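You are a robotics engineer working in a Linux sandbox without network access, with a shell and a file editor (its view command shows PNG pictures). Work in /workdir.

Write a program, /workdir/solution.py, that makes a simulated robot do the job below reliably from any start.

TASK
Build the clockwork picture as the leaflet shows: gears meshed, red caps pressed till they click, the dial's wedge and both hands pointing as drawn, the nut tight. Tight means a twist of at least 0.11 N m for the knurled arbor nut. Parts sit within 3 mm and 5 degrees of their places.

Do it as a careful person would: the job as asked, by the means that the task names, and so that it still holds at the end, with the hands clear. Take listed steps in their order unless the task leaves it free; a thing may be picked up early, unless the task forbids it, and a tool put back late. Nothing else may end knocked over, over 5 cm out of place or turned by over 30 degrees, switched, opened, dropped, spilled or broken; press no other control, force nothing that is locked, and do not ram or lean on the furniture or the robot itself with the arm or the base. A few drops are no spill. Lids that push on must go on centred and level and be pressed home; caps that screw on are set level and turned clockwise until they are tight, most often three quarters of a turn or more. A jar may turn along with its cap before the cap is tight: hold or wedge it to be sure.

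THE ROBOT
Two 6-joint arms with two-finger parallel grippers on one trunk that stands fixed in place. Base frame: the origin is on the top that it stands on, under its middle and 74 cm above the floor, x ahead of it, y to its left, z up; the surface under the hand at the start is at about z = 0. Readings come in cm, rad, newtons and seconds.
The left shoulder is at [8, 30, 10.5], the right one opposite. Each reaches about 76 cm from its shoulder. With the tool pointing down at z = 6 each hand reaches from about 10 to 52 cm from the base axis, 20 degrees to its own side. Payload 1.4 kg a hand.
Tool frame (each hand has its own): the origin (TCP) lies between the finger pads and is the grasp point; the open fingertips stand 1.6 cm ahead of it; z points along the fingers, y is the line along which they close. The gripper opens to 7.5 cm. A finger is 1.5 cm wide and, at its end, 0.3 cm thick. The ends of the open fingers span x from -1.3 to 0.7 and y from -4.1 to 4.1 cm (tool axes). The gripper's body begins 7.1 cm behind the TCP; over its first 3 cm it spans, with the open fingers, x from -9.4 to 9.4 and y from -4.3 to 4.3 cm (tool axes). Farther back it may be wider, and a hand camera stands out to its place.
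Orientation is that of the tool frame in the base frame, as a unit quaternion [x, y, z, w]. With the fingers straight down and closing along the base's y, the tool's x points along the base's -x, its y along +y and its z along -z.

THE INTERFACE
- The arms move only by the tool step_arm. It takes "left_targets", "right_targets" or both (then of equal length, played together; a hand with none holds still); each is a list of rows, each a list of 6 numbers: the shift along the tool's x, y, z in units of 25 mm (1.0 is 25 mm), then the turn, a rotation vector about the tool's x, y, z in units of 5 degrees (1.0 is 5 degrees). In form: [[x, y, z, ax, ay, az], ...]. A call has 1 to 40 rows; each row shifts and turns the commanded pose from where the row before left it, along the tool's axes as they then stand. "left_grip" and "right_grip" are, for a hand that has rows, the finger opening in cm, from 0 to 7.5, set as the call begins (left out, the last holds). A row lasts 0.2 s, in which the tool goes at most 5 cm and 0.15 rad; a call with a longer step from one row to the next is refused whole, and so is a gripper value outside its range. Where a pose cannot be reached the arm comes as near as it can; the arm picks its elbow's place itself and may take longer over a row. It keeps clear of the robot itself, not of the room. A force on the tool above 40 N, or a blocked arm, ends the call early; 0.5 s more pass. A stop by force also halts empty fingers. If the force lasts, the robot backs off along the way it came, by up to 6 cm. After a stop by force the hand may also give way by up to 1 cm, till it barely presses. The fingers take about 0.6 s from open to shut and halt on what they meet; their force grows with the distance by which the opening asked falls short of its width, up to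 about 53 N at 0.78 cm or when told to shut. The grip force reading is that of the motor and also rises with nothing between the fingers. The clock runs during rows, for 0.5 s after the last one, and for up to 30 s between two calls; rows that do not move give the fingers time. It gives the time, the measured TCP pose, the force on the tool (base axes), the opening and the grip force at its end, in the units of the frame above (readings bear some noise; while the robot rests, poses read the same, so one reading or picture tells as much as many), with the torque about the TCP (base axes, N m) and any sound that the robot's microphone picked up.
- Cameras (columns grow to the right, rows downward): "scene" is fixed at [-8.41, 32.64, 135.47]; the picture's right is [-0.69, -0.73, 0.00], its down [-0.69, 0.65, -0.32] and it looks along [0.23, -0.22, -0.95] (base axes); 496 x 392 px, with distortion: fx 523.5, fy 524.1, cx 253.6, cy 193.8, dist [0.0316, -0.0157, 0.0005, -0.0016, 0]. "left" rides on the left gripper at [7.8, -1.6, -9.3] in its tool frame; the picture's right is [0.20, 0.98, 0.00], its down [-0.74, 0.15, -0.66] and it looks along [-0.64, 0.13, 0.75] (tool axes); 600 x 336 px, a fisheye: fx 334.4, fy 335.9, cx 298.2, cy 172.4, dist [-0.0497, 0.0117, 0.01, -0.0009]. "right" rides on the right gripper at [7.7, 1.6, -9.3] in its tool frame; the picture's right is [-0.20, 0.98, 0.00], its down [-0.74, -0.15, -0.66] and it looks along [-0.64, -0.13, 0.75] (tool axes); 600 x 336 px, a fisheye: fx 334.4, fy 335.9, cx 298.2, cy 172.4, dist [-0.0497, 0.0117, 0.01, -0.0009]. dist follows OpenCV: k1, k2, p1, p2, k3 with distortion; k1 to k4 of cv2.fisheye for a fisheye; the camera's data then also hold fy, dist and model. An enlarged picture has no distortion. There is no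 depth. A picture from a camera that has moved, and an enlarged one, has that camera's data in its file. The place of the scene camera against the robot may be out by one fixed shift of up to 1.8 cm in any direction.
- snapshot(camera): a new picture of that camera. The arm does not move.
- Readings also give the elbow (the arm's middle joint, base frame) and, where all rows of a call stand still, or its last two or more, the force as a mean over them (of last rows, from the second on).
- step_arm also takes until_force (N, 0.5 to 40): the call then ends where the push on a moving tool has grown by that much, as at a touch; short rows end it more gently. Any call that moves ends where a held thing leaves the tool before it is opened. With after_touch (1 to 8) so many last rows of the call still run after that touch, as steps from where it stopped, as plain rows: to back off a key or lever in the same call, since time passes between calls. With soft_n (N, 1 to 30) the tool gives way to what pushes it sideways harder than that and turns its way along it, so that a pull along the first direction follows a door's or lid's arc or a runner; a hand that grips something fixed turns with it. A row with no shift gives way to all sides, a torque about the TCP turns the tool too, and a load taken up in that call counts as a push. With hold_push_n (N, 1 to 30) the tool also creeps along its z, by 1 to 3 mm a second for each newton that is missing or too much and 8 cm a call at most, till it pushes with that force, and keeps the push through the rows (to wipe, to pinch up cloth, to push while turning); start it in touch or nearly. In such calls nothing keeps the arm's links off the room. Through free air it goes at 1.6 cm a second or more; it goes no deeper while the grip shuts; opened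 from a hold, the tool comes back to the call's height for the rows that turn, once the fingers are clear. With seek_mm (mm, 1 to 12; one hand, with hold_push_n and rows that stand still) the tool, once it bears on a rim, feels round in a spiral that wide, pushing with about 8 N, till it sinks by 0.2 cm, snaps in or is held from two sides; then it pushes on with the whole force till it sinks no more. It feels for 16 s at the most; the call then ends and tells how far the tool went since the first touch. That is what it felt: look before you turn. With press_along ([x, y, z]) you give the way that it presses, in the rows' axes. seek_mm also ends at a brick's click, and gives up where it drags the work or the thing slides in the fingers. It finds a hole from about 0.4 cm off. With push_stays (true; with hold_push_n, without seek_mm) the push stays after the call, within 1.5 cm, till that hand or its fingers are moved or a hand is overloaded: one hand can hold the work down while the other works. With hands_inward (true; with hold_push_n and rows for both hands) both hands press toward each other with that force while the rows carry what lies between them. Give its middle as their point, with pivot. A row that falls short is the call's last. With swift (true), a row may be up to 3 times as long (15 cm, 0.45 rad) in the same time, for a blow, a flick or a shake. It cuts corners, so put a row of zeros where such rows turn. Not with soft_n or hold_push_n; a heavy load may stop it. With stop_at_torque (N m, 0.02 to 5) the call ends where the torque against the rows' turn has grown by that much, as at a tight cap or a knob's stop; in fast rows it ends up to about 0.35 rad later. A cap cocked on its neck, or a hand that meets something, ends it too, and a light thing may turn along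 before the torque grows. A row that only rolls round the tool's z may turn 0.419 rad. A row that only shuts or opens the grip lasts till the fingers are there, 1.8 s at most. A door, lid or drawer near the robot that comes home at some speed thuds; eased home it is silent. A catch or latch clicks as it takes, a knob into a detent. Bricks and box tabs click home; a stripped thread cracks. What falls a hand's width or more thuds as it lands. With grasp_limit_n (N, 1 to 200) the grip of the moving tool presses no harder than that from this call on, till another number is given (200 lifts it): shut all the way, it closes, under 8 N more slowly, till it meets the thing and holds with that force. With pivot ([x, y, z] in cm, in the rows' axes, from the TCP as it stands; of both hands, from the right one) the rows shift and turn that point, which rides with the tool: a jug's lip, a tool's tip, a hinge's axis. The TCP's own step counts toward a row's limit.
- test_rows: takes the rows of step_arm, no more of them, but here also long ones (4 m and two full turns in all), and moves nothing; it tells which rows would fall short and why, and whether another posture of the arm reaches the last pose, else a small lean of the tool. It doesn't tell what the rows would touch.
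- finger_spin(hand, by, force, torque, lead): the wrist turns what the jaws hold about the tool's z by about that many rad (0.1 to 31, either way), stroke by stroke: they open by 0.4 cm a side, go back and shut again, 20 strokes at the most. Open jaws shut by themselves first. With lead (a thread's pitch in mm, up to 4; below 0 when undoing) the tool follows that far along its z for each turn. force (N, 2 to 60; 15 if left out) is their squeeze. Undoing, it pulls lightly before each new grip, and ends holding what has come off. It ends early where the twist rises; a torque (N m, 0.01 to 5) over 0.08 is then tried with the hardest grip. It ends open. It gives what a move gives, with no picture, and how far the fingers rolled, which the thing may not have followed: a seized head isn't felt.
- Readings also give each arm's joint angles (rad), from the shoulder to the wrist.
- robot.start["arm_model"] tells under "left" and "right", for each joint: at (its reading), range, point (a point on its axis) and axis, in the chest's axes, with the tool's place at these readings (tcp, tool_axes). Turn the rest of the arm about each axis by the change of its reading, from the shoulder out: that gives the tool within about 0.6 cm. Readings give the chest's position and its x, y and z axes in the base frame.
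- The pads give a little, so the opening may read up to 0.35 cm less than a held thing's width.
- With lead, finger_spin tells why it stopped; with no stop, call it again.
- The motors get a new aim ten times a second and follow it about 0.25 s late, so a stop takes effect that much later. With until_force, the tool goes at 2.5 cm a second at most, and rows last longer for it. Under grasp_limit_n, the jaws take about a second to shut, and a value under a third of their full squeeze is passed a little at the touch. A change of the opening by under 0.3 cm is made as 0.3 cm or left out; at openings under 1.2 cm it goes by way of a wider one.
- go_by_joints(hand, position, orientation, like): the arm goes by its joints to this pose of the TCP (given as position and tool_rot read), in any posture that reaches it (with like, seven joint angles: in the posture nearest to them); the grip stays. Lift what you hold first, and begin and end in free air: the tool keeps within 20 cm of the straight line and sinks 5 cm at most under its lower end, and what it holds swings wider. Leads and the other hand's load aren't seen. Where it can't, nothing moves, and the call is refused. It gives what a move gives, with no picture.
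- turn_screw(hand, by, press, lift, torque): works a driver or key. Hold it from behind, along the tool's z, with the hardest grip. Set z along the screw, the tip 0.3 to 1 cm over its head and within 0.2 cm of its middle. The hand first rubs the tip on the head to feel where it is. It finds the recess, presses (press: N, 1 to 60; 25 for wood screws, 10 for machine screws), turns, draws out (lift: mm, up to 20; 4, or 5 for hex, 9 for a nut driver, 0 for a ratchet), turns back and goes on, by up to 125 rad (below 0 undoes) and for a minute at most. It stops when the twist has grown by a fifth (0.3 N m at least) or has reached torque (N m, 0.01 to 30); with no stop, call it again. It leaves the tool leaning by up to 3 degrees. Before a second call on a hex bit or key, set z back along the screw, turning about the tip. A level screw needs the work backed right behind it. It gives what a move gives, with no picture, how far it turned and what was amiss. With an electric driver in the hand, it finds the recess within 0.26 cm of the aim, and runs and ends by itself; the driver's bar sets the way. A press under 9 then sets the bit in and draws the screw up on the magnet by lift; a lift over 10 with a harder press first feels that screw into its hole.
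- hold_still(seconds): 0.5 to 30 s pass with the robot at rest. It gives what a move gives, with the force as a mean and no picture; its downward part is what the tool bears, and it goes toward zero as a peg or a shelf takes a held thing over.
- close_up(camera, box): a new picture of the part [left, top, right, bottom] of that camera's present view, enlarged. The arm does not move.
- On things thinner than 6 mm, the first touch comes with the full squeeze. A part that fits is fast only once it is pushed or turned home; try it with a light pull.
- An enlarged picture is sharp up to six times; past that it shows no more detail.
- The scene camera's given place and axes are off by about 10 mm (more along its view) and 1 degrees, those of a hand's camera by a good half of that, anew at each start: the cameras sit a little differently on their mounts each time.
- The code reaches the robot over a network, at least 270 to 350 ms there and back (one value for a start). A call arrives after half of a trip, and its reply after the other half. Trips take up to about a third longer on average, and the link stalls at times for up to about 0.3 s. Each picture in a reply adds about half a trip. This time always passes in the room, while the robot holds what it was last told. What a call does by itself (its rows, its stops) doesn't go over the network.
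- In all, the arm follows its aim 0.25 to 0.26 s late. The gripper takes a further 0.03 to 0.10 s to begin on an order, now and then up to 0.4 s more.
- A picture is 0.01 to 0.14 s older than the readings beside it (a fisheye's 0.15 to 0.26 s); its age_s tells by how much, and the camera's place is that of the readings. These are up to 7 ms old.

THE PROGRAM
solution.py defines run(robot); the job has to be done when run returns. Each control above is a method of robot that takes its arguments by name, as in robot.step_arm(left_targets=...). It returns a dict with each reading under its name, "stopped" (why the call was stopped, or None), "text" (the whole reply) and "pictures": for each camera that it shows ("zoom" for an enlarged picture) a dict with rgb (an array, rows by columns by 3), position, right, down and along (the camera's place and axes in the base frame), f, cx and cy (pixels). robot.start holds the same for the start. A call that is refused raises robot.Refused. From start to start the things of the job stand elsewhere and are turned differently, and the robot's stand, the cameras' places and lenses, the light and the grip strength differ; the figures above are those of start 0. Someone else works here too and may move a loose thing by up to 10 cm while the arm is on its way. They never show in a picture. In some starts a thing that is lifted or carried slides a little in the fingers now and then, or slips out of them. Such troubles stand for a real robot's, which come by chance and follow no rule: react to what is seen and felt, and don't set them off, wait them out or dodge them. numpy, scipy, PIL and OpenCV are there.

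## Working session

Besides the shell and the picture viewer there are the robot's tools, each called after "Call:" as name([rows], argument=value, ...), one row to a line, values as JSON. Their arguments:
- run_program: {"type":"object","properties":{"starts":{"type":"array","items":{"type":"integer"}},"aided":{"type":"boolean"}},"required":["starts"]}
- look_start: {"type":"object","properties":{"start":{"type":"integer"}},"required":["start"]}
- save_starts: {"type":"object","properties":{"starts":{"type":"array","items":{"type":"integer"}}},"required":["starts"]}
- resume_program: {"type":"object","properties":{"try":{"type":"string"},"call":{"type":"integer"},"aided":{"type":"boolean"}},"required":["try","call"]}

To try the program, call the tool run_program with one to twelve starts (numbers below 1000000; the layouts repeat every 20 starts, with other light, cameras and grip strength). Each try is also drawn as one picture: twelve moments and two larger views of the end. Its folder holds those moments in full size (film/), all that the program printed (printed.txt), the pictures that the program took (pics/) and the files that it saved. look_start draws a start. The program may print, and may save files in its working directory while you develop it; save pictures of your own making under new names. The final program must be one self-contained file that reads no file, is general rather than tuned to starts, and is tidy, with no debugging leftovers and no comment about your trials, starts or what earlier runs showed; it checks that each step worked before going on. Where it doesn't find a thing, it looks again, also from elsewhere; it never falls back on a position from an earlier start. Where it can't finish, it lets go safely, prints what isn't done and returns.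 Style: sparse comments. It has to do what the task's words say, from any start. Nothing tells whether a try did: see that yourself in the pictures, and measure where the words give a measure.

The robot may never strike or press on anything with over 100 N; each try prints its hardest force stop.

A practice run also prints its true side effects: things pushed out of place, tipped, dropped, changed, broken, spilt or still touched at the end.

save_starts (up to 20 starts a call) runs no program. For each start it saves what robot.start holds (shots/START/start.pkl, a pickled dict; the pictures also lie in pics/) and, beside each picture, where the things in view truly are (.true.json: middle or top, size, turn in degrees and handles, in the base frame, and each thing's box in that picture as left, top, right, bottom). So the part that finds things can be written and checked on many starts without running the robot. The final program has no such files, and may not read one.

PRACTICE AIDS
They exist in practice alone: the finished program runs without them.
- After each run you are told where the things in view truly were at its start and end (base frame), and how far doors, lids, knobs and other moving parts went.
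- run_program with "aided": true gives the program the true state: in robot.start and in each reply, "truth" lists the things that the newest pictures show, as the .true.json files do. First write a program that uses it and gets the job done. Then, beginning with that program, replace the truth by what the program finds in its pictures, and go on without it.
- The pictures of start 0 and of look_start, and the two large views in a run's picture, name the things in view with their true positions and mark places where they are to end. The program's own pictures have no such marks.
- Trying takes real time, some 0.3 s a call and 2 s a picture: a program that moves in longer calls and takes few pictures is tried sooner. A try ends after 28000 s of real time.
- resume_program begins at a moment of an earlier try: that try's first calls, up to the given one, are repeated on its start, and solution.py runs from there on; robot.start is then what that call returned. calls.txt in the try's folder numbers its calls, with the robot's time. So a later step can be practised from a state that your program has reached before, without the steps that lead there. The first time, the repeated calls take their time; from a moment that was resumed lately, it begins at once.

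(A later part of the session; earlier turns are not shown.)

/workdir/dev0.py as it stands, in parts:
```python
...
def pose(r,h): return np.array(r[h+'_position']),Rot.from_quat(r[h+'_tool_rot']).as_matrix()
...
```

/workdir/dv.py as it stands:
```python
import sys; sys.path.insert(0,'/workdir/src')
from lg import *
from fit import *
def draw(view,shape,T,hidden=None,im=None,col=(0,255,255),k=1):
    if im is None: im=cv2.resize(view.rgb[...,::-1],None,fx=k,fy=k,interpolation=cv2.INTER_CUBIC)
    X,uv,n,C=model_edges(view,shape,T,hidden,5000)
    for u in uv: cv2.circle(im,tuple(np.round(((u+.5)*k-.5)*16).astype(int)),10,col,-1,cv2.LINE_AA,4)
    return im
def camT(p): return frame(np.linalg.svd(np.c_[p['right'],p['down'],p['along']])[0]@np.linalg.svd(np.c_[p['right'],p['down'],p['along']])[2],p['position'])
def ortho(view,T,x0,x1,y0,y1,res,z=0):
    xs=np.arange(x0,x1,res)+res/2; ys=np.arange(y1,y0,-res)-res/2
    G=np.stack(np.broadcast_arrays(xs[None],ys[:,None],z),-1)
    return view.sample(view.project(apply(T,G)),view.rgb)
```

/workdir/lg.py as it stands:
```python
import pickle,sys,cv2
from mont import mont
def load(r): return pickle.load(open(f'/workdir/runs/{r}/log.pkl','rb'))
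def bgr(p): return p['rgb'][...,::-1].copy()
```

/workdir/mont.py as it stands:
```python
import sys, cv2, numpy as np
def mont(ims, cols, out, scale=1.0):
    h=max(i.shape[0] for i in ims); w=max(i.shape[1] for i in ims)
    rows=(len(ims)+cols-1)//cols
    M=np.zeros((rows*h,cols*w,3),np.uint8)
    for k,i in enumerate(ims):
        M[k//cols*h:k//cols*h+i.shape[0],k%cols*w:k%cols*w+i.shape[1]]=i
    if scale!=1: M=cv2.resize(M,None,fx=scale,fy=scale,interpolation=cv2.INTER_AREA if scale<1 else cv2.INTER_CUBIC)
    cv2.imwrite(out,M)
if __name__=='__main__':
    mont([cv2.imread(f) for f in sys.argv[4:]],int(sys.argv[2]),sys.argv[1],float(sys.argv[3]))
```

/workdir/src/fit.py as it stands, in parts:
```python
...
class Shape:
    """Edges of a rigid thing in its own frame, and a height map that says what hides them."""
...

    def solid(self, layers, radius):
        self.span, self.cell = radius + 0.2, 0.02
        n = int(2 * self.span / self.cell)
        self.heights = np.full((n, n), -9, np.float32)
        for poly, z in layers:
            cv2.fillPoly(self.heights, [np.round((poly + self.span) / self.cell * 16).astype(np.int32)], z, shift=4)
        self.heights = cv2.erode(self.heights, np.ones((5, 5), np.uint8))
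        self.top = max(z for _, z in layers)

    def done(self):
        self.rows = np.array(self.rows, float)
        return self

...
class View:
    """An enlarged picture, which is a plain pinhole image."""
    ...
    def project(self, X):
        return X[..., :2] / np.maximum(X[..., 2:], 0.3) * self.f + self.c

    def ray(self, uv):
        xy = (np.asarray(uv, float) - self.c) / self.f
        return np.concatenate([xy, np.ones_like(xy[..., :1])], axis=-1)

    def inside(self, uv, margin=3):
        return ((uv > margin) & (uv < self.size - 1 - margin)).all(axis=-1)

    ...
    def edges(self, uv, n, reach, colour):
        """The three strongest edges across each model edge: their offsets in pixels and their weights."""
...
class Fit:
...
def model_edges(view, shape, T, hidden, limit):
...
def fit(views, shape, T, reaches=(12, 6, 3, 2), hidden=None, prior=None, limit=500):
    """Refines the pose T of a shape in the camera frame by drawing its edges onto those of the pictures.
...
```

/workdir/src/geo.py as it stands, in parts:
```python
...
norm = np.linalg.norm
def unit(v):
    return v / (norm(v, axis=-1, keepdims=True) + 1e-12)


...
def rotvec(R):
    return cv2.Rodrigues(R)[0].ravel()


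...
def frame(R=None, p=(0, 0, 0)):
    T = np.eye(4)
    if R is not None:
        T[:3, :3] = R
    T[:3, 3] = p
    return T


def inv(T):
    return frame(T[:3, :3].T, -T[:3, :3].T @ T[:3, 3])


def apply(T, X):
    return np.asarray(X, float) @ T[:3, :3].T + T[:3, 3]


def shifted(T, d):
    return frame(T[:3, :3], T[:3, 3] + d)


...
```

View /workdir/v/a.png

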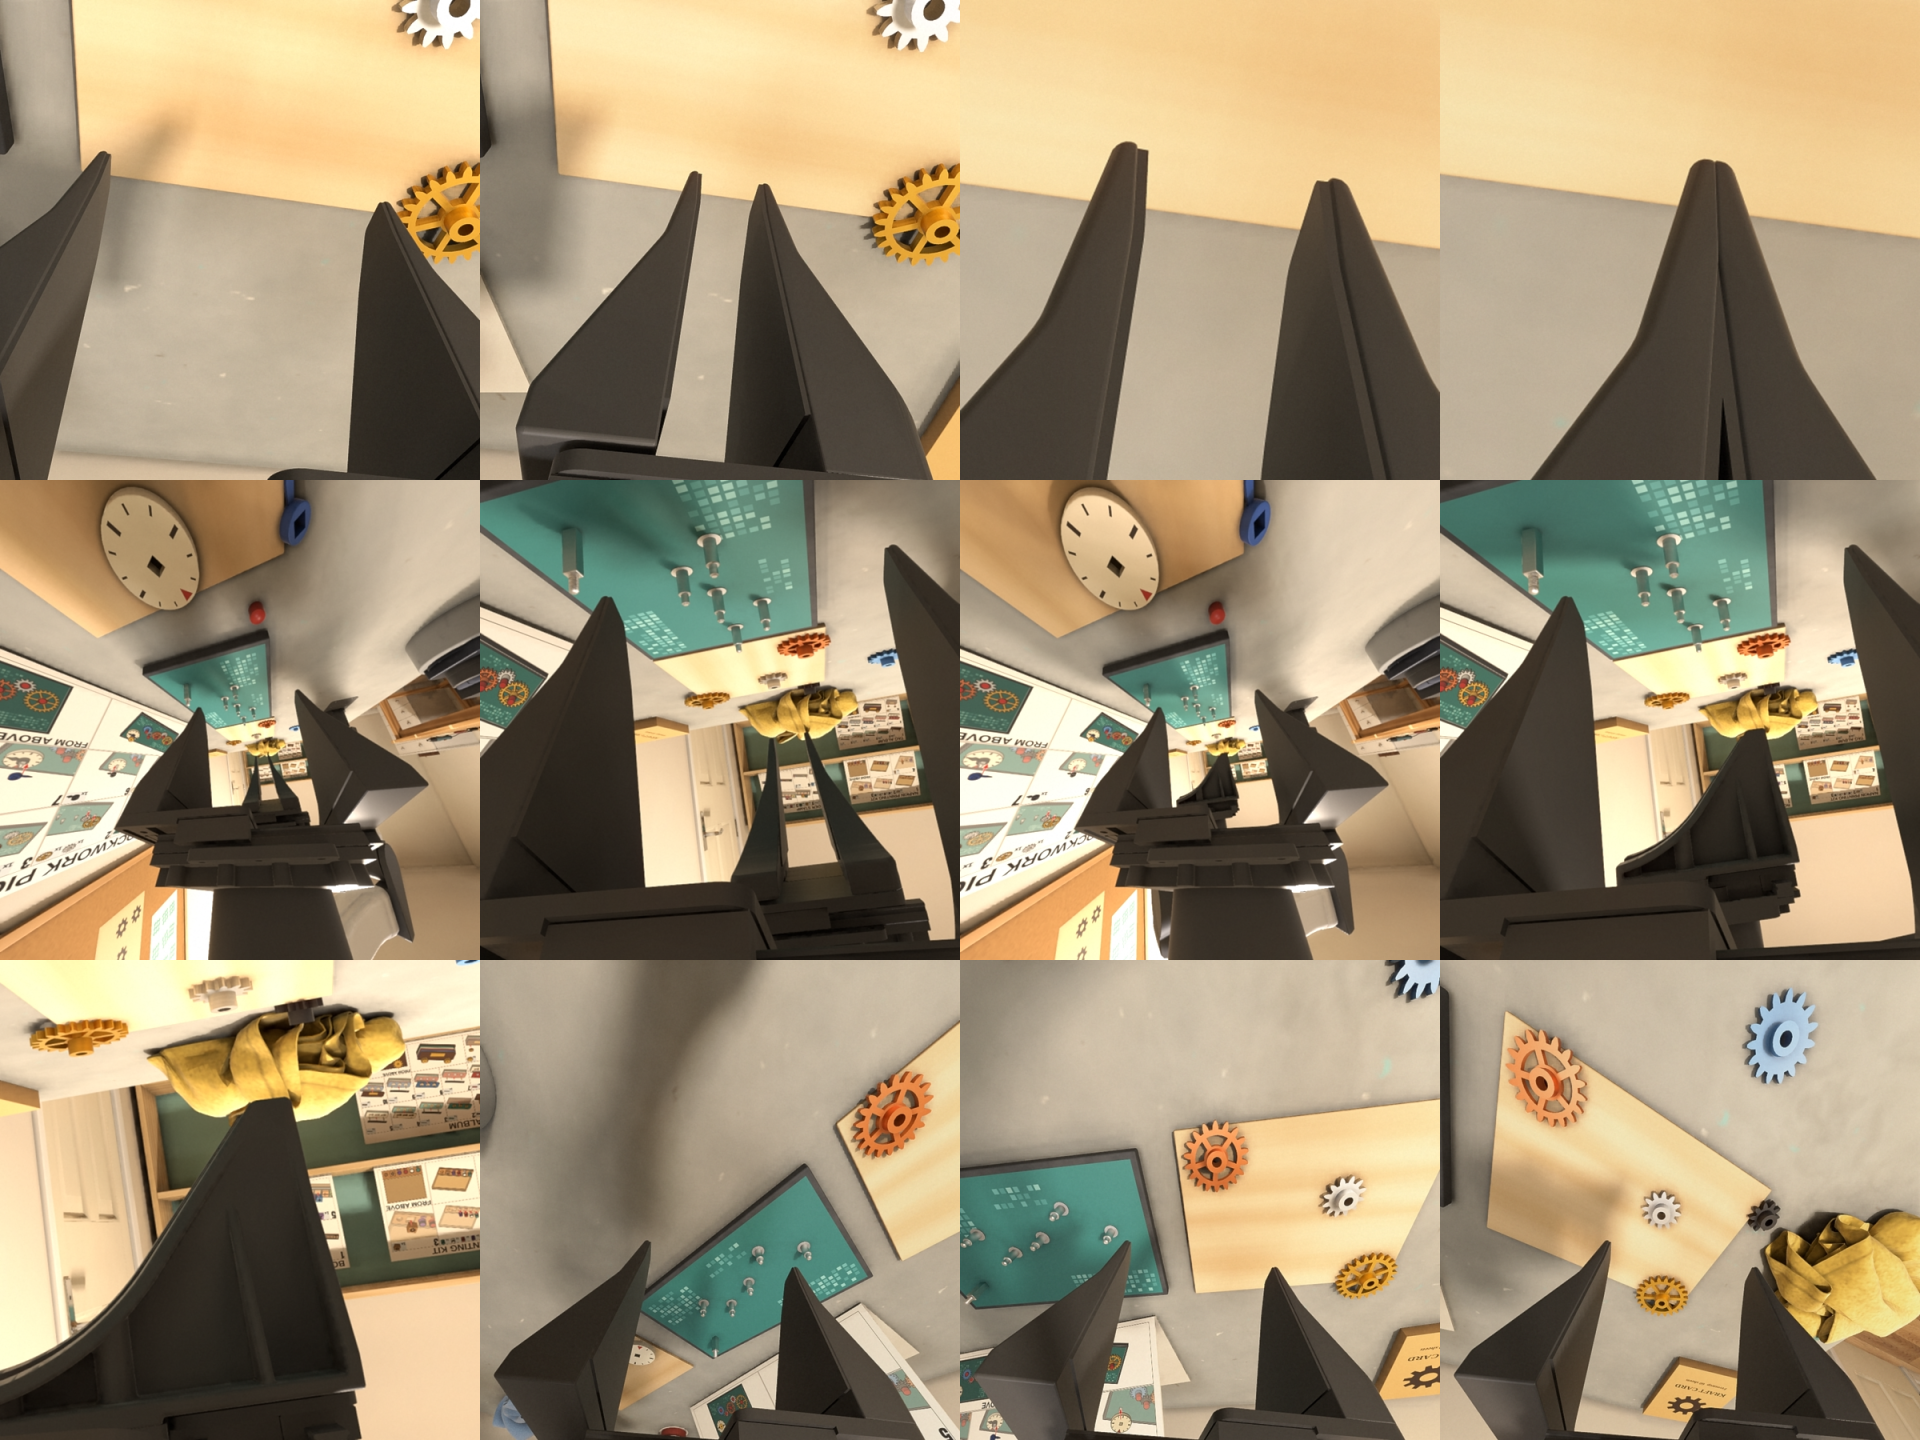

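```bash
cd /workdir; python3 - <<'E'
import re
for l in open('runs/008_start31/log.txt'):
    if l.startswith('TEST'):
        m=re.search(r'\(row (\d+): ([^;]*)',l); print(l.split('[')[0], (f'r={30-(int(m[1])-6)}',m[2][:28]) if m else 'ok',end=' | ')
from lg import *
import numpy as np
L=load('008_start31')
def g(i,x0,y0,w,k):
    im=bgr(L[i][4])[y0:y0+w,x0:x0+w]; im=(255*(im/255.)**.55).astype(np.uint8); return cv2.resize(im,None,fx=k,fy=k,interpolation=cv2.INTER_CUBIC)
mont([g(3,0,0,600,1),g(9,0,0,600,1),g(0,0,0,600,1)],3,'v/a.png')
print([(L[i][4]['f'],L[i][4]['cx'],L[i][4]['cy']) for i in (0,3,9)])
E
```

```text
TEST 0 0 2.5  ('r=15', 'the arm would meet the robot') | TEST 0 0 8  ('r=12', 'the arm would meet the robot') | TEST 0 0 16  ('r=11', 'joint 4 at its end (1 is at ') | TEST 0 15 2.5  ('r=19', 'the arm would meet the robot') | TEST 0 15 8  ('r=16', 'the arm would meet the robot') | TEST 0 15 16  ok | TEST 0 35 2.5  ('r=20', 'the arm would meet the robot') | TEST 0 35 8  ('r=21', 'the arm would meet the robot') | TEST 0 35 16  ok | TEST 45 0 2.5  ('r=9', 'the arm would meet the robot') | TEST 45 0 8  ('r=8', 'the arm would meet the robot') | TEST 45 0 16  ('r=13', 'joint 4 at its end (1 is at ') | TEST 90 0 2.5  ('r=11', 'the arm would meet the robot') | TEST 90 0 8  ('r=9', 'the arm would meet the robot') | TEST 90 0 16  ('r=15', 'joint 4 at its end (1 is at ') | TEST -90 0 2.5  ('r=10', 'the arm would meet the robot') | TEST -90 0 8  ('r=9', 'the arm would meet the robot') | TEST -90 0 16  ('r=15', 'joint 4 at its end (1 is at ') | TEST 112 0 2.5  ('r=11', 'the arm would meet the robot') | TEST 112 0 8  ('r=10', 'the arm would meet the robot') | TEST 112 0 16  ('r=17', 'joint 4 at its end (1 is at ') | TEST 90 35 2.5  ('r=13', 'joint 6 at its end (1 is at ')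 | TEST 90 35 8  ('r=13', 'joint 6 at its end (1 is at ') | TEST 90 35 16  ('r=30', 'joint 4 at its end (1 is at ') | TEST 90 -35 2.5  ('r=10', 'the arm would meet the robot') | TEST 90 -35 8  ('r=8', 'the arm would meet the robot') | TEST 90 -35 16  ('r=33', 'joint 4 at its end (1 is at ') | TEST 0 -35 2.5  ('r=32', 'joint 4 at its end (1 is at ') | TEST 0 -35 8  ('r=34', 'joint 4 at its end (1 is at ') | TEST 0 -35 16  ('r=34', 'joint 4 at its end (1 is at ') | [(604.1, 295.6, 314.9), (1781.1, 289.4, 475.7), (1781.1, 289.4, 475.7)]
```

View /workdir/v/a.png

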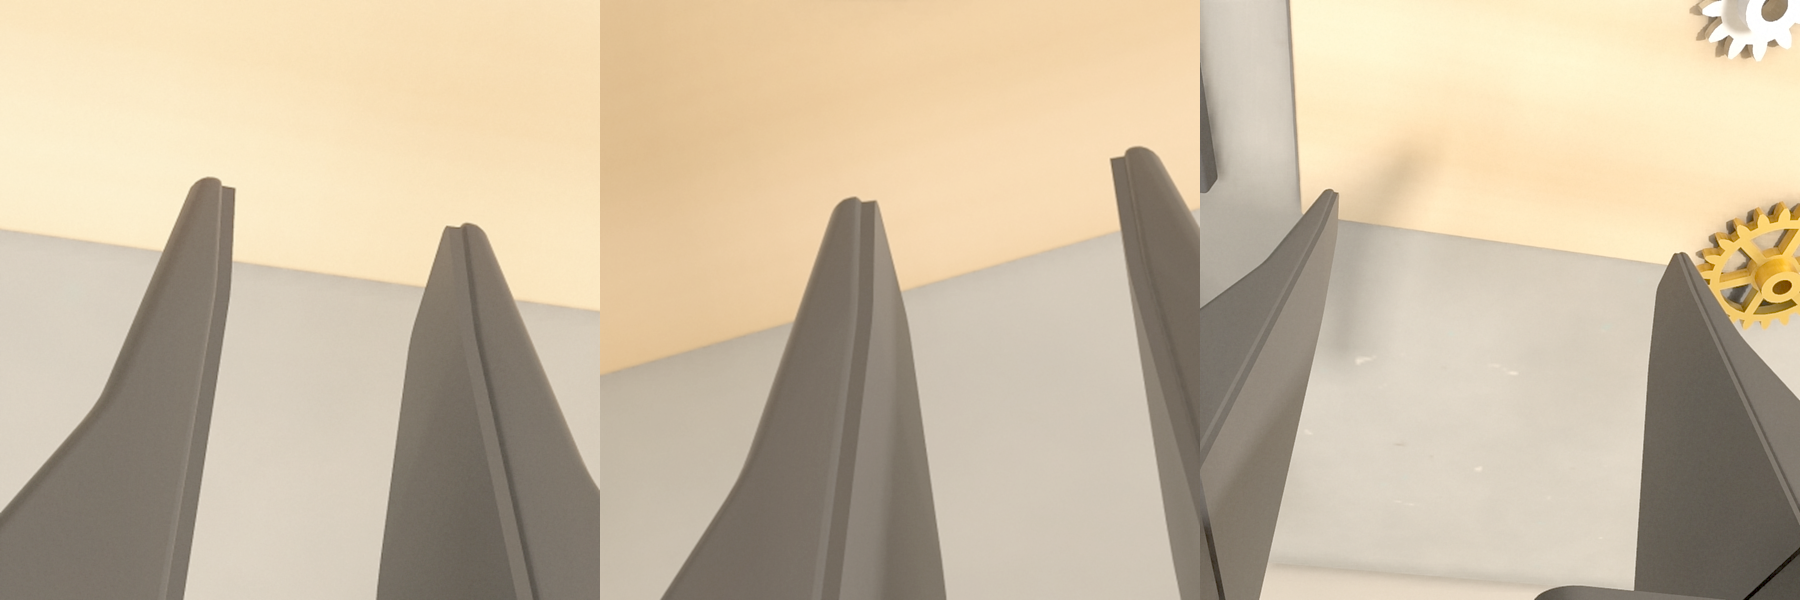

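```bash
cd /workdir; python3 - <<'E'
s=open('src/fit.py').read()
s=s.replace('''    def solid(self, layers, radius):''','''    def line(self, a, b, step=0.12):
        a, b = np.array(a, float), np.array(b, float)
        n = max(1, round(norm(b - a) / step))
        for s in (np.arange(n) + 0.5) / n:
            self.rows.append([*(a + s * (b - a)), *unit(b - a), 1, 0, 0, 0, 0, -1, 0, 0, 0])

    def solid(self, layers, radius):''')
s+='''

class EdgeMap:
    """How strongly each place of a picture looks like an edge of each of 12 directions."""

    def __init__(self, view, shrink):
        self.view, self.shrink = view, shrink
        small = cv2.resize(view.fine, None, fx=1 / shrink, fy=1 / shrink, interpolation=cv2.INTER_AREA)
        gx, gy = (cv2.Sobel(small, cv2.CV_32F, a, 1 - a, scale=0.125) for a in (1, 0))
        xx, yy, xy = (gx * gx).sum(2), (gy * gy).sum(2), (gx * gy).sum(2)
        total = xx + yy + (2 + 2 * view.grain + 0.035 * small.mean(2)) ** 2
        maps = []
        for a in np.arange(12) * 2 * np.pi / 12:
            m = np.maximum(((xx - yy) * np.float32(np.cos(a)) + 2 * xy * np.float32(np.sin(a))) / total, 0)
            maps.append(cv2.GaussianBlur(m * m, (0, 0), 0.7))
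        self.maps = np.array(maps)

    def search(self, shape, T, radius, hidden=None):
        """Slides a posed shape across the picture by up to radius (cm); gives the best score and pose."""
        X, uv, n, _ = model_edges(self.view, shape, T, hidden, 160)
        if len(X) < 12:
            return Fit(T)
        depth = apply(T, X)[:, 2].mean()
        reach = max(1, int(radius * self.view.f / depth / self.shrink))
        at = np.round((uv + 0.5) / self.shrink - 0.5).astype(int)
        k = np.round(np.arctan2(n[:, 1], n[:, 0]) / np.pi * 12).astype(int) % 12
        steps = np.arange(-reach, reach + 1)
        rows = np.clip(at[:, 1:] + steps, 0, self.maps.shape[1] - 1)
        cols = np.clip(at[:, :1] + steps, 0, self.maps.shape[2] - 1)
        score = self.maps[k[:, None, None], rows[:, :, None], cols[:, None, :]].mean(axis=0)
        i, j = np.unravel_index(score.argmax(), score.shape)
        d = np.array([steps[j], steps[i], 0]) * self.shrink * depth / self.view.f
        return Fit(shifted(T, d), score[i, j], len(X))
'''
open('src/fit.py','w').write(s)
E
cat > m_fing.py <<'E'
from calib import *
from dev0 import pose
L=load('008_start31'); st=pickle.load(open('shots/11/start.pkl','rb'))
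def mount(l):
    p,R=pose(l[3],l[1]); return inv(frame(R,p))@camT(l[4])
def back(l,uv,y):
    M=mount(l); d=M[:3,:3]@View(l[4]).ray(np.array(uv,float)); return (M[:3,3]+d*(y-M[1,3])/d[1]).round(2)
def tri(obs):
    A=np.zeros((3,3));b=np.zeros(3)
    for l,uv,y in obs:
        M=mount(l); d=unit(M[:3,:3]@View(l[4]).ray(np.array(uv,float))); Q=np.eye(3)-np.outer(d,d); A+=Q; b+=Q@(M[:3,3]-[0,y,0])
    return np.linalg.solve(A,b).round(2)
print(mount(L[0]).round(3))
print('A',tri([(L[0],(138,193),-3.75),(L[0],(473,254),3.75),(L[3],(235,187),-.8),(L[3],(444,226),.8)]))
print('B',tri([(L[0],(135,236),-3.75),(L[0],(456,289),3.75),(L[3],(409,349),.8)]))
print('kink',tri([(L[0],(66,261),-3.75),(L[3],(94,408),-.8)]))
E
python3 m_fing.py
```

```text
[[ 2.020e-01 -7.390e-01 -6.420e-01  7.683e+00]
 [ 9.790e-01  1.510e-01  1.330e-01 -1.620e+00]
 [-1.000e-03 -6.560e-01  7.550e-01 -9.341e+00]
 [ 0.000e+00  0.000e+00  0.000e+00  1.000e+00]]
A [0.74 0.21 1.92]
B [-0.31  0.19  1.84]
kink [ 0.61 -0.59 -0.6 ]
```

```bash
cd /workdir; cat >> m_fing.py <<'E'
def fingers(p,w):
    S=Shape()
    for s in(-1,1):
        y=s*(w/2+p['g'])
        S.line([p['xa'],y,1.6],[p['xb'],y,1.6],.1)
        S.line([p['xb'],y,1.6],[p['xb']+p['sb']*4,y,-2.4],.15)
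        S.line([p['xa']+p['ox'],y+s*p['oy'],1.5],[p['xa']+p['ox']+p['sa']*2,y+s*(p['oy']+2*p['sy']),-.5],.1)
        S.line([p['xa']+p['ox']+p['sa']*2.4,y+s*(p['ky']),-.9],[p['xa']+p['ox']+p['sa']*4.4,y+s*(p['ky']+2*p['ks']),-2.9],.15)
    return S.done()
# joint fit with the openings stacked side by side
p=dict(g=-.05,xa=.5,xb=-.5,sb=-.2,ox=0.05,oy=.3,sa=0.0,sy=.2,ky=.85,ks=.45)
from scipy.optimize import least_squares
sets=[[(0,7.5),(1,4.0),(2,1.61),(3,1.61)],[(6,7.5),(7,4.0),(8,1.61),(9,1.61)]]
V={i:View(L[i][4]) for s in sets for i,_ in s}
Ts=[]
for s in sets:
    i=s[0][0]; S=fingers(p,7.5); best=max((EdgeMap(V[i],4).search(S,shifted(inv(mount(L[i])),[0,0,dz]),1.2) for dz in(-.6,-.3,0,.3,.6)),key=lambda f:f.score)
    F=fit([V[i]],S,best.T,(12,6,4),prior=(inv(mount(L[i])),np.diag([1,1,1,1e5,1e5,1e5]))); print(best.score,F.score,(inv(F.T)-mount(L[i]))[:3,3]); Ts.append(F.T)
free=['g','xb','sb','oy','sy','ky','ks','sa']
for reach in (14,10,8,6,4,3,3):
    obs=[]
    for k,s in enumerate(sets):
        for i,w in s:
            S=fingers(p,w); uv=V[i].project(apply(Ts[k],S.rows[:,:3])); t=unit(V[i].project(apply(Ts[k],S.rows[:,:3]+.01*S.rows[:,3:6]))-uv); n=np.c_[-t[:,1],t[:,0]]
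            off,W=V[i].edges(uv,n,reach,np.zeros((len(uv),3))); obs.append((k,i,w,n,(uv*n).sum(1)+off[:,0],W[:,0]*V[i].inside(uv)*(W[:,0]>.8)))
    def res(x):
        q=dict(p); q.update(zip(free,x[12:])); r=[]
        for k,i,w,n,d,W in obs:
            T=frame(rot(x[6*k+3:6*k+6])@Ts[k][:3,:3],Ts[k][:3,3]+x[6*k:6*k+3])
            X=fingers(q,w).rows[:,:3]
            if len(X)!=len(n): return np.full(len(r0),1e3)
            r.append(((V[i].project(apply(T,X))*n).sum(1)-d)*W)
        for k in(0,1): r.append(rotvec(rot(x[6*k+3:6*k+6])@Ts[k][:3,:3]@mount(L[6*k])[:3,:3])*200)
        return np.concatenate(r)
    x0=np.r_[np.zeros(12),[p[k] for k in free]]; r0=res(x0)
    o=least_squares(res,x0,loss='cauchy',f_scale=reach/4); p.update(zip(free,o.x[12:]))
    Ts=[frame(rot(o.x[6*k+3:6*k+6])@Ts[k][:3,:3],Ts[k][:3,3]+o.x[6*k:6*k+3]) for k in(0,1)]
print(np.median(abs(o.fun[o.fun!=0])),{k:round(float(v),3) for k,v in p.items()})
for k in(0,1): print((inv(Ts[k])-mount(L[6*k]))[:3,3].round(2),np.degrees(rotvec(Ts[k][:3,:3]@mount(L[6*k])[:3,:3])).round(2))
mont([draw(V[i],fingers(p,w),Ts[k]) for k,s in enumerate(sets) for i,w in (s[0],s[3])],4,'v/a.png',.8)
E
python3 m_fing.py | tail -5
```

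```text
0.5421339 0.4580797076134737 [-0.27377786 -0.18696834 -0.17180237]
0.35324433 0.37046006673430243 [-0.67432213 -1.02419763  0.38717678]
0.5691484836482018 {'g': -0.028, 'xa': 0.5, 'xb': -0.55, 'sb': -0.252, 'ox': 0.05, 'oy': 0.345, 'sa': -0.005, 'sy': 0.19, 'ky': 0.787, 'ks': 0.429}
[-0.08 -0.23 -0.04] [ 0.93 -0.01  0.04]
[-0.38 -0.85  0.68] [2.24 0.16 0.24]
```

View /workdir/v/a.png

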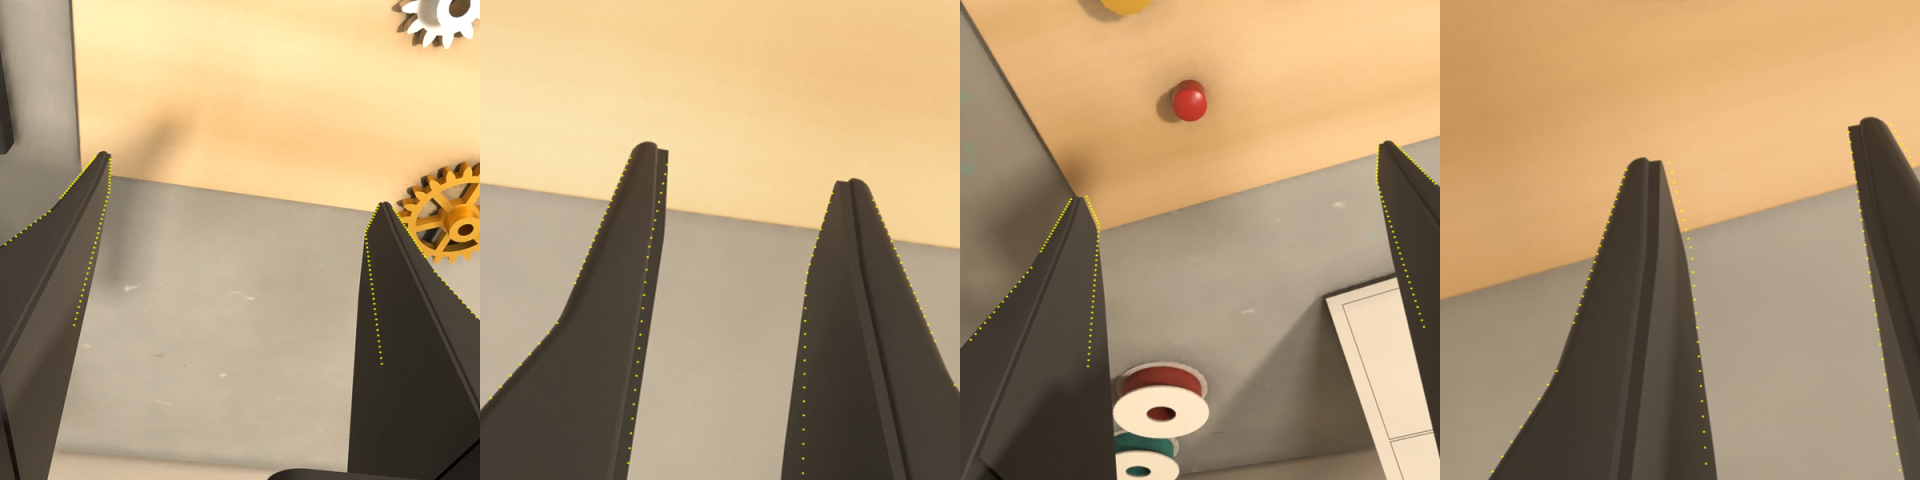

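```bash
cd /workdir; sed -i "s/sb=-.2,ox/sb=-.6,gy=0.,ox/; s/\[p\['xb'\]+p\['sb'\]\*4,y,-2.4\],.15/[p['xb']+p['sb']*4,y+s*4*p['gy'],-2.4],.155/; s/free=\['g',/free=['gy','g',/; s/oy=.3,/oy=.33,/; s/ky=.85/ky=.79/" m_fing.py; python3 m_fing.py | tail -5
```

```text
0.72761333 0.6438107035281347 [-0.19594947 -0.19411457 -0.14789358]
0.50823534 0.46775598199990964 [-0.67577396 -0.94692107  0.18968329]
0.6147867432215511 {'g': -0.012, 'xa': 0.5, 'xb': -0.509, 'sb': -0.63, 'gy': 0.001, 'ox': 0.05, 'oy': 0.317, 'sa': -0.015, 'sy': 0.191, 'ky': 0.766, 'ks': 0.427}
[-0.13 -0.27 -0.09] [ 0.82 -0.21 -0.02]
[-0.4  -0.77  0.45] [1.88 0.53 0.13]
```

View /workdir/v/a.png

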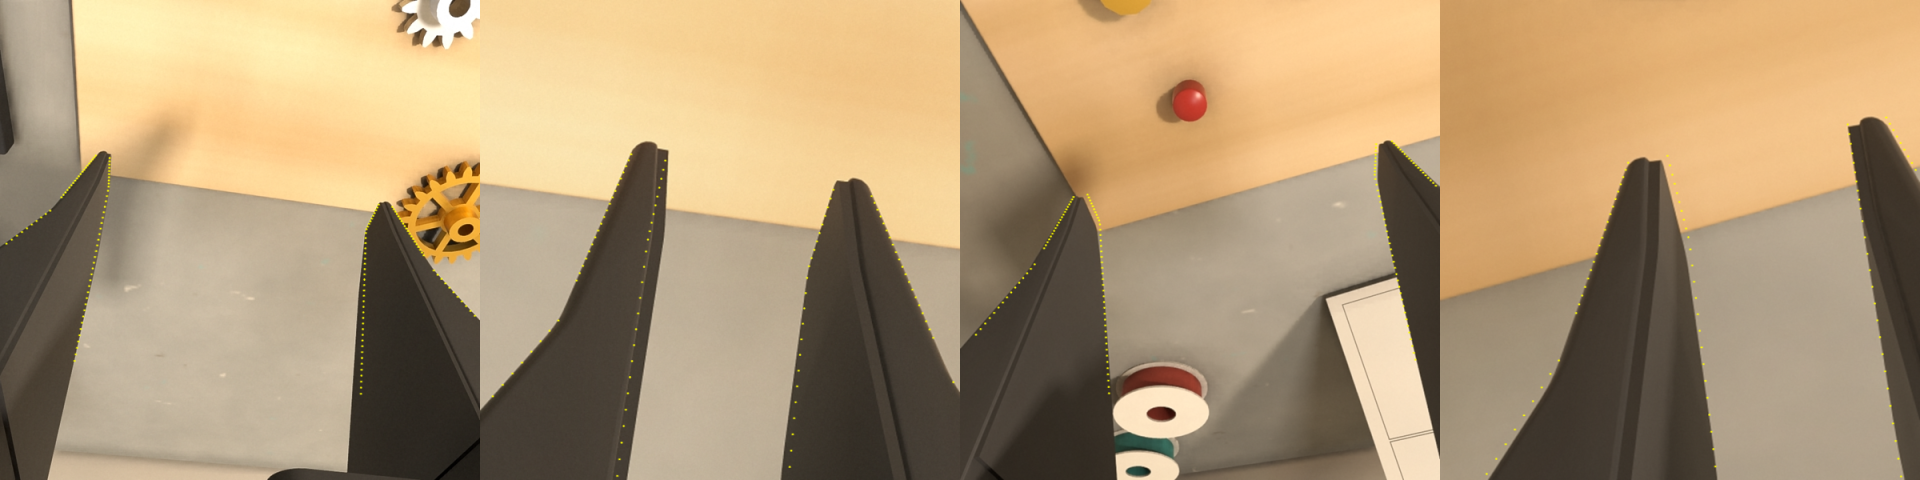

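```bash
cd /workdir; cat > m_f2.py <<'E'
from calib import *
from dev0 import pose
L=load('008_start31')
def mount(l):
    p,R=pose(l[3],l[1]); return inv(frame(R,p))@camT(l[4])
for i in (0,1,2,3,6,7,8,9):
    v=View(L[i][4]); g=v.fine.mean(2); 
    m=(g<125).astype(np.uint8); n,lab=cv2.connectedComponents(m); keep=np.isin(lab,[k for k in np.unique(lab[-1]) if k]); 
    cs=cv2.findContours(keep.astype(np.uint8),cv2.RETR_EXTERNAL,cv2.CHAIN_APPROX_NONE)[0]
    print(i,L[i][0],[[tuple(map(int,q)) for q in cv2.approxPolyDP(c,1.3,True)[:,0] if q[1]<520 and 0<q[0]<599] for c in cs if cv2.contourArea(c)>2000])
E
python3 m_f2.py
```

```text
0 fing7.5 [[(557, 208), (548, 211), (545, 219), (542, 221), (537, 219), (527, 221), (525, 233), (510, 235), (509, 241), (513, 245), (510, 248), (500, 250), (496, 253), (504, 260), (498, 266), (495, 266), (485, 253), (475, 253), (466, 267), (456, 290), (447, 376), (542, 338), (529, 319), (529, 315), (524, 311), (508, 286), (510, 280), (503, 278), (499, 272), (512, 270), (514, 264), (504, 258), (505, 255), (520, 255), (524, 250), (518, 243), (519, 238), (534, 241), (539, 237), (536, 231), (536, 225), (538, 223), (550, 230), (557, 227), (557, 219), (560, 213)], [(88, 0), (86, 0), (96, 163), (95, 201), (98, 211), (92, 216), (95, 219), (90, 224), (88, 223), (89, 219), (75, 221), (71, 215), (67, 218), (65, 216), (59, 216), (56, 213), (53, 216), (48, 212), (46, 215), (43, 215), (41, 212), (36, 218), (32, 214), (29, 214), (32, 217), (30, 222), (34, 219), (36, 224), (32, 224), (29, 228), (27, 226), (28, 223), (25, 228), (26, 232), (23, 234), (15, 234), (10, 227), (10, 232), (14, 236), (8, 237), (4, 234), (129, 283), (133, 282), (136, 285), (138, 284), (142, 287), (147, 287), (147, 283), (150, 283), (150, 277), (153, 272), (152, 261), (156, 259), (154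, 256), (157, 254), (160, 246), (161, 236), (173, 226), (171, 224), (138, 219), (138, 193), (131, 189), (123, 191), (104, 214), (101, 214), (98, 210), (100, 202)]]
1 fing4 [[(582, 475), (580, 476), (458, 326), (414, 243), (410, 239), (401, 240), (387, 272), (375, 364)], [(85, 0), (82, 0), (91, 163), (88, 177), (82, 187), (83, 191), (76, 195), (74, 199), (72, 198), (68, 201), (67, 198), (69, 196), (65, 198), (64, 196), (61, 197), (60, 195), (56, 196), (50, 194), (51, 190), (49, 185), (44, 183), (43, 175), (45, 173), (46, 148), (43, 133), (37, 122), (21, 118), (15, 110), (6, 81), (4, 59), (6, 356), (19, 381), (24, 386), (25, 392), (29, 396), (25, 384), (25, 368), (29, 360), (39, 351), (72, 347), (89, 347), (33, 400), (30, 398), (31, 402), (201, 335), (220, 208), (214, 204), (211, 204), (206, 208), (166, 276), (112, 326), (110, 325), (110, 312), (114, 306), (114, 294), (116, 292), (118, 272), (120, 270), (119, 257), (123, 243), (122, 237), (125, 228), (136, 221), (127, 218), (101, 215), (97, 212)]]
2 fing1.6 [[(529, 500), (514, 477), (396, 314), (361, 233), (358, 230), (349, 231), (336, 269), (327, 335), (238, 495), (275, 253), (276, 218), (272, 217), (270, 214), (266, 214), (260, 222), (229, 292), (64, 477)]]
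3 fing1.6 [[(446, 226), (424, 289), (408, 347), (592, 480), (581, 459), (485, 234), (476, 225), (470, 223), (464, 223), (460, 227)], [(234, 188), (222, 186), (219, 180), (210, 177), (197, 181), (191, 187), (101, 395), (81, 422), (230, 292)]]
6 fing7.5 [[(4, 20), (46, 90), (53, 107), (60, 116), (65, 129), (94, 176), (98, 186), (98, 191), (86, 207), (73, 211), (72, 215), (66, 217), (62, 221), (54, 221), (45, 225), (37, 232), (37, 235), (34, 234), (30, 238), (23, 239), (11, 248), (456, 374), (459, 371), (542, 346), (547, 348), (537, 176), (530, 177), (525, 180), (523, 184), (522, 230), (543, 338), (529, 344), (516, 346), (480, 359), (468, 361), (449, 370), (385, 450), (355, 484), (342, 496), (327, 519), (190, 511), (194, 503), (202, 495), (217, 487), (243, 481), (275, 483), (288, 487), (301, 494), (300, 479), (289, 467), (282, 463), (264, 458), (239, 458), (223, 462), (214, 467), (206, 468), (205, 467), (210, 462), (219, 457), (235, 452), (248, 451), (248, 448), (237, 451), (229, 450), (214, 453), (193, 469), (188, 469), (181, 374), (172, 290), (155, 248), (150, 244), (157, 234), (160, 224), (160, 214), (158, 209), (146, 200), (140, 198), (134, 199), (125, 205), (121, 202)]]
7 fing4 [[(9, 20), (51, 91), (67, 124), (71, 128), (79, 145), (86, 153), (88, 160), (94, 168), (98, 180), (95, 188), (89, 188), (85, 193), (79, 193), (57, 208), (53, 208), (31, 218), (17, 215), (8, 211), (3, 206), (14, 440), (20, 440), (25, 437), (36, 437), (40, 434), (46, 435), (51, 432), (98, 430), (584, 334), (587, 331), (581, 326), (575, 326), (504, 270), (446, 194), (438, 193), (436, 196), (433, 196), (432, 206), (435, 245), (450, 333), (457, 363), (446, 372), (385, 450), (350, 487), (344, 497), (328, 515), (268, 481), (270, 479), (281, 481), (302, 491), (303, 484), (302, 477), (295, 467), (283, 460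), (266, 454), (266, 449), (268, 447), (274, 448), (266, 445), (259, 362), (248, 273), (234, 233), (227, 231), (220, 233), (204, 269), (195, 284), (178, 324), (141, 374), (129, 387), (124, 376), (120, 372), (120, 365), (115, 358), (116, 346), (111, 331), (116, 309), (114, 307), (114, 294), (117, 285), (117, 272), (120, 253), (125, 237), (127, 235), (132, 235), (142, 247), (148, 260), (163, 281), (168, 285), (172, 284), (5, 0)]]
8 fing1.6 [[(501, 351), (430, 284), (387, 209), (382, 204), (377, 204), (371, 208), (391, 340), (406, 410), (409, 436), (419, 485), (413, 493), (413, 510), (407, 516), (327, 494), (314, 353), (302, 267), (290, 222), (281, 221), (276, 226), (249, 305), (242, 320), (124, 500), (506, 357), (516, 352)]]
9 fing1.6 [[(276, 201), (262, 202), (256, 197), (250, 197), (242, 200), (234, 208), (197, 314), (192, 323), (143, 466), (127, 496), (309, 328), (301, 292)], [(538, 146), (529, 148), (523, 156), (511, 158), (510, 161), (557, 156), (552, 151)]]
```

```bash
cd /workdir; cat > m_f3.py <<'E'
from calib import *
from dev0 import pose
L=load('008_start31')
def mount(l):
    p,R=pose(l[3],l[1]); return inv(frame(R,p))@camT(l[4])
W={0:7.5,1:4,2:1.61,3:1.61,6:7.5,7:4,8:1.61,9:1.61}
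def tri(obs,s):
    A=np.zeros((3,3));b=np.zeros(3);Q=[]
    for i,uv in obs:
        M=mount(L[i]); d=unit(M[:3,:3]@View(L[i][4]).ray(np.array(uv,float))); q=np.eye(3)-np.outer(d,d); o=M[:3,3]-[0,s*W[i]/2,0]; A+=q; b+=q@o; Q.append((q,o))
    x=np.linalg.solve(A,b); return x.round(2),[round(norm(q@(x-o)),3) for q,o in Q]
print('L-A',tri([(0,(138.5,193)),(1,(220.5,208)),(2,(276.5,218)),(3,(235,187))],-1))
print('L+A',tri([(0,(474,253)),(1,(400.5,240)),(2,(348.5,231)),(3,(444.5,226))],1))
print('L+B',tri([(0,(456,290)),(1,(386,276)),(2,(336,271)),(3,(408,347))],1))
print('R-A',tri([(6,(155.5,248)),(7,(234,233)),(8,(290,222)),(9,(277,201))],-1))
print('R+A',tri([(6,(523.5,182)),(7,(432.5,196)),(8,(370.5,208)),(9,(510,158))],1))
print('R-B',tri([(6,(172,290)),(7,(248,273)),(8,(301,264)),(9,(309,328))],-1))
E
python3 m_f3.py
```

```text
L-A (array([0.78, 0.22, 1.87]), [np.float64(0.008), np.float64(0.018), np.float64(0.006), np.float64(0.024)])
L+A (array([0.75, 0.22, 1.9 ]), [np.float64(0.02), np.float64(0.029), np.float64(0.002), np.float64(0.028)])
L+B (array([-0.35,  0.22,  1.9 ]), [np.float64(0.018), np.float64(0.054), np.float64(0.017), np.float64(0.022)])
R-A (array([1.12, 0.88, 1.35]), [np.float64(0.031), np.float64(0.02), np.float64(0.012), np.float64(0.027)])
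R+A (array([1.33, 0.94, 1.02]), [np.float64(0.034), np.float64(0.021), np.float64(0.005), np.float64(0.021)])
R-B (array([0.09, 0.91, 1.22]), [np.float64(0.067), np.float64(0.033), np.float64(0.025), np.float64(0.014)])
```

```bash
cd /workdir; python3 - <<'E'
s=open('m_fing.py').read()
s=s.replace("p=dict(g=-.05,xa=.5,xb=-.5,sb=-.6,gy=0.,ox=0.05,oy=.33,","p=dict(g=0.,xa=.55,xb=-.55,sb=-.6,gy=0.,ox=0.05,oy=.30,")
s=s.replace("free=['gy','g',","""PT=[[(0,(138.5,193),-1,.55),(1,(220.5,208),-1,.55),(3,(235,187),-1,.55),(0,(474,253),1,.55),(1,(400.5,240),1,.55),(3,(444.5,226),1,.55),(0,(456,290),1,-.55),(3,(408,347),1,-.55)],
[(6,(155.5,248),-1,.55),(7,(234,233),-1,.55),(9,(277,201),-1,.55),(6,(523.5,182),1,.55),(7,(432.5,196),1,.55),(9,(510,158),1,.55),(6,(172,290),-1,-.55),(9,(309,328),-1,-.55)]]
Wd={i:w for s in sets for i,w in s}
for k in(0,1):
    T0=inv(mount(L[6*k]))
    mk=lambda x: frame(rot(x[3:])@T0[:3,:3],T0[:3,3]+x[:3])
    o=least_squares(lambda x: np.r_[np.concatenate([V[i].project(apply(mk(x),[xx,s*Wd[i]/2,1.6]))-uv for i,uv,s,xx in PT[k]]),x[3:]*60],np.zeros(6)); Ts[k]=mk(o.x); print(o.x.round(3),o.fun.round(1))
free=['gy','g',""").replace("*200)","*60)").replace("(14,10,8,6,4,3,3)","(10,8,6,6,4,3,3,3)")
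open('m_fing.py','w').write(s)
E
python3 m_fing.py | tail -7
```

```text
[ 0.251 -0.346  0.078 -0.031 -0.009  0.   ] [-0.2 -0.9  0.8 -0.8 -1.5  1.4 -0.3 -0.1 -0.5 -0.5  1.   0.8 -0.3  0.8
  0.7 -1.7 -1.8 -0.6  0. ]
[ 0.78  -0.372 -0.964 -0.003  0.007 -0.003] [-1.8 -1.1  0.3 -0.9  0.2  0.8 -0.6 -2.9 -1.6 -0.   0.5  1.  -0.4 -2.7
  0.8  0.7 -0.2  0.4 -0.2]
0.33483418942478466 {'g': -0.005, 'xa': 0.55, 'xb': -0.573, 'sb': -0.63, 'gy': -0.017, 'ox': 0.05, 'oy': 0.303, 'sa': -0.035, 'sy': 0.193, 'ky': 0.752, 'ks': 0.434}
[-0.2  -0.25 -0.26] [ 0.13 -0.22 -0.07]
[-0.7  -0.84  0.53] [0.35 0.44 0.17]
```

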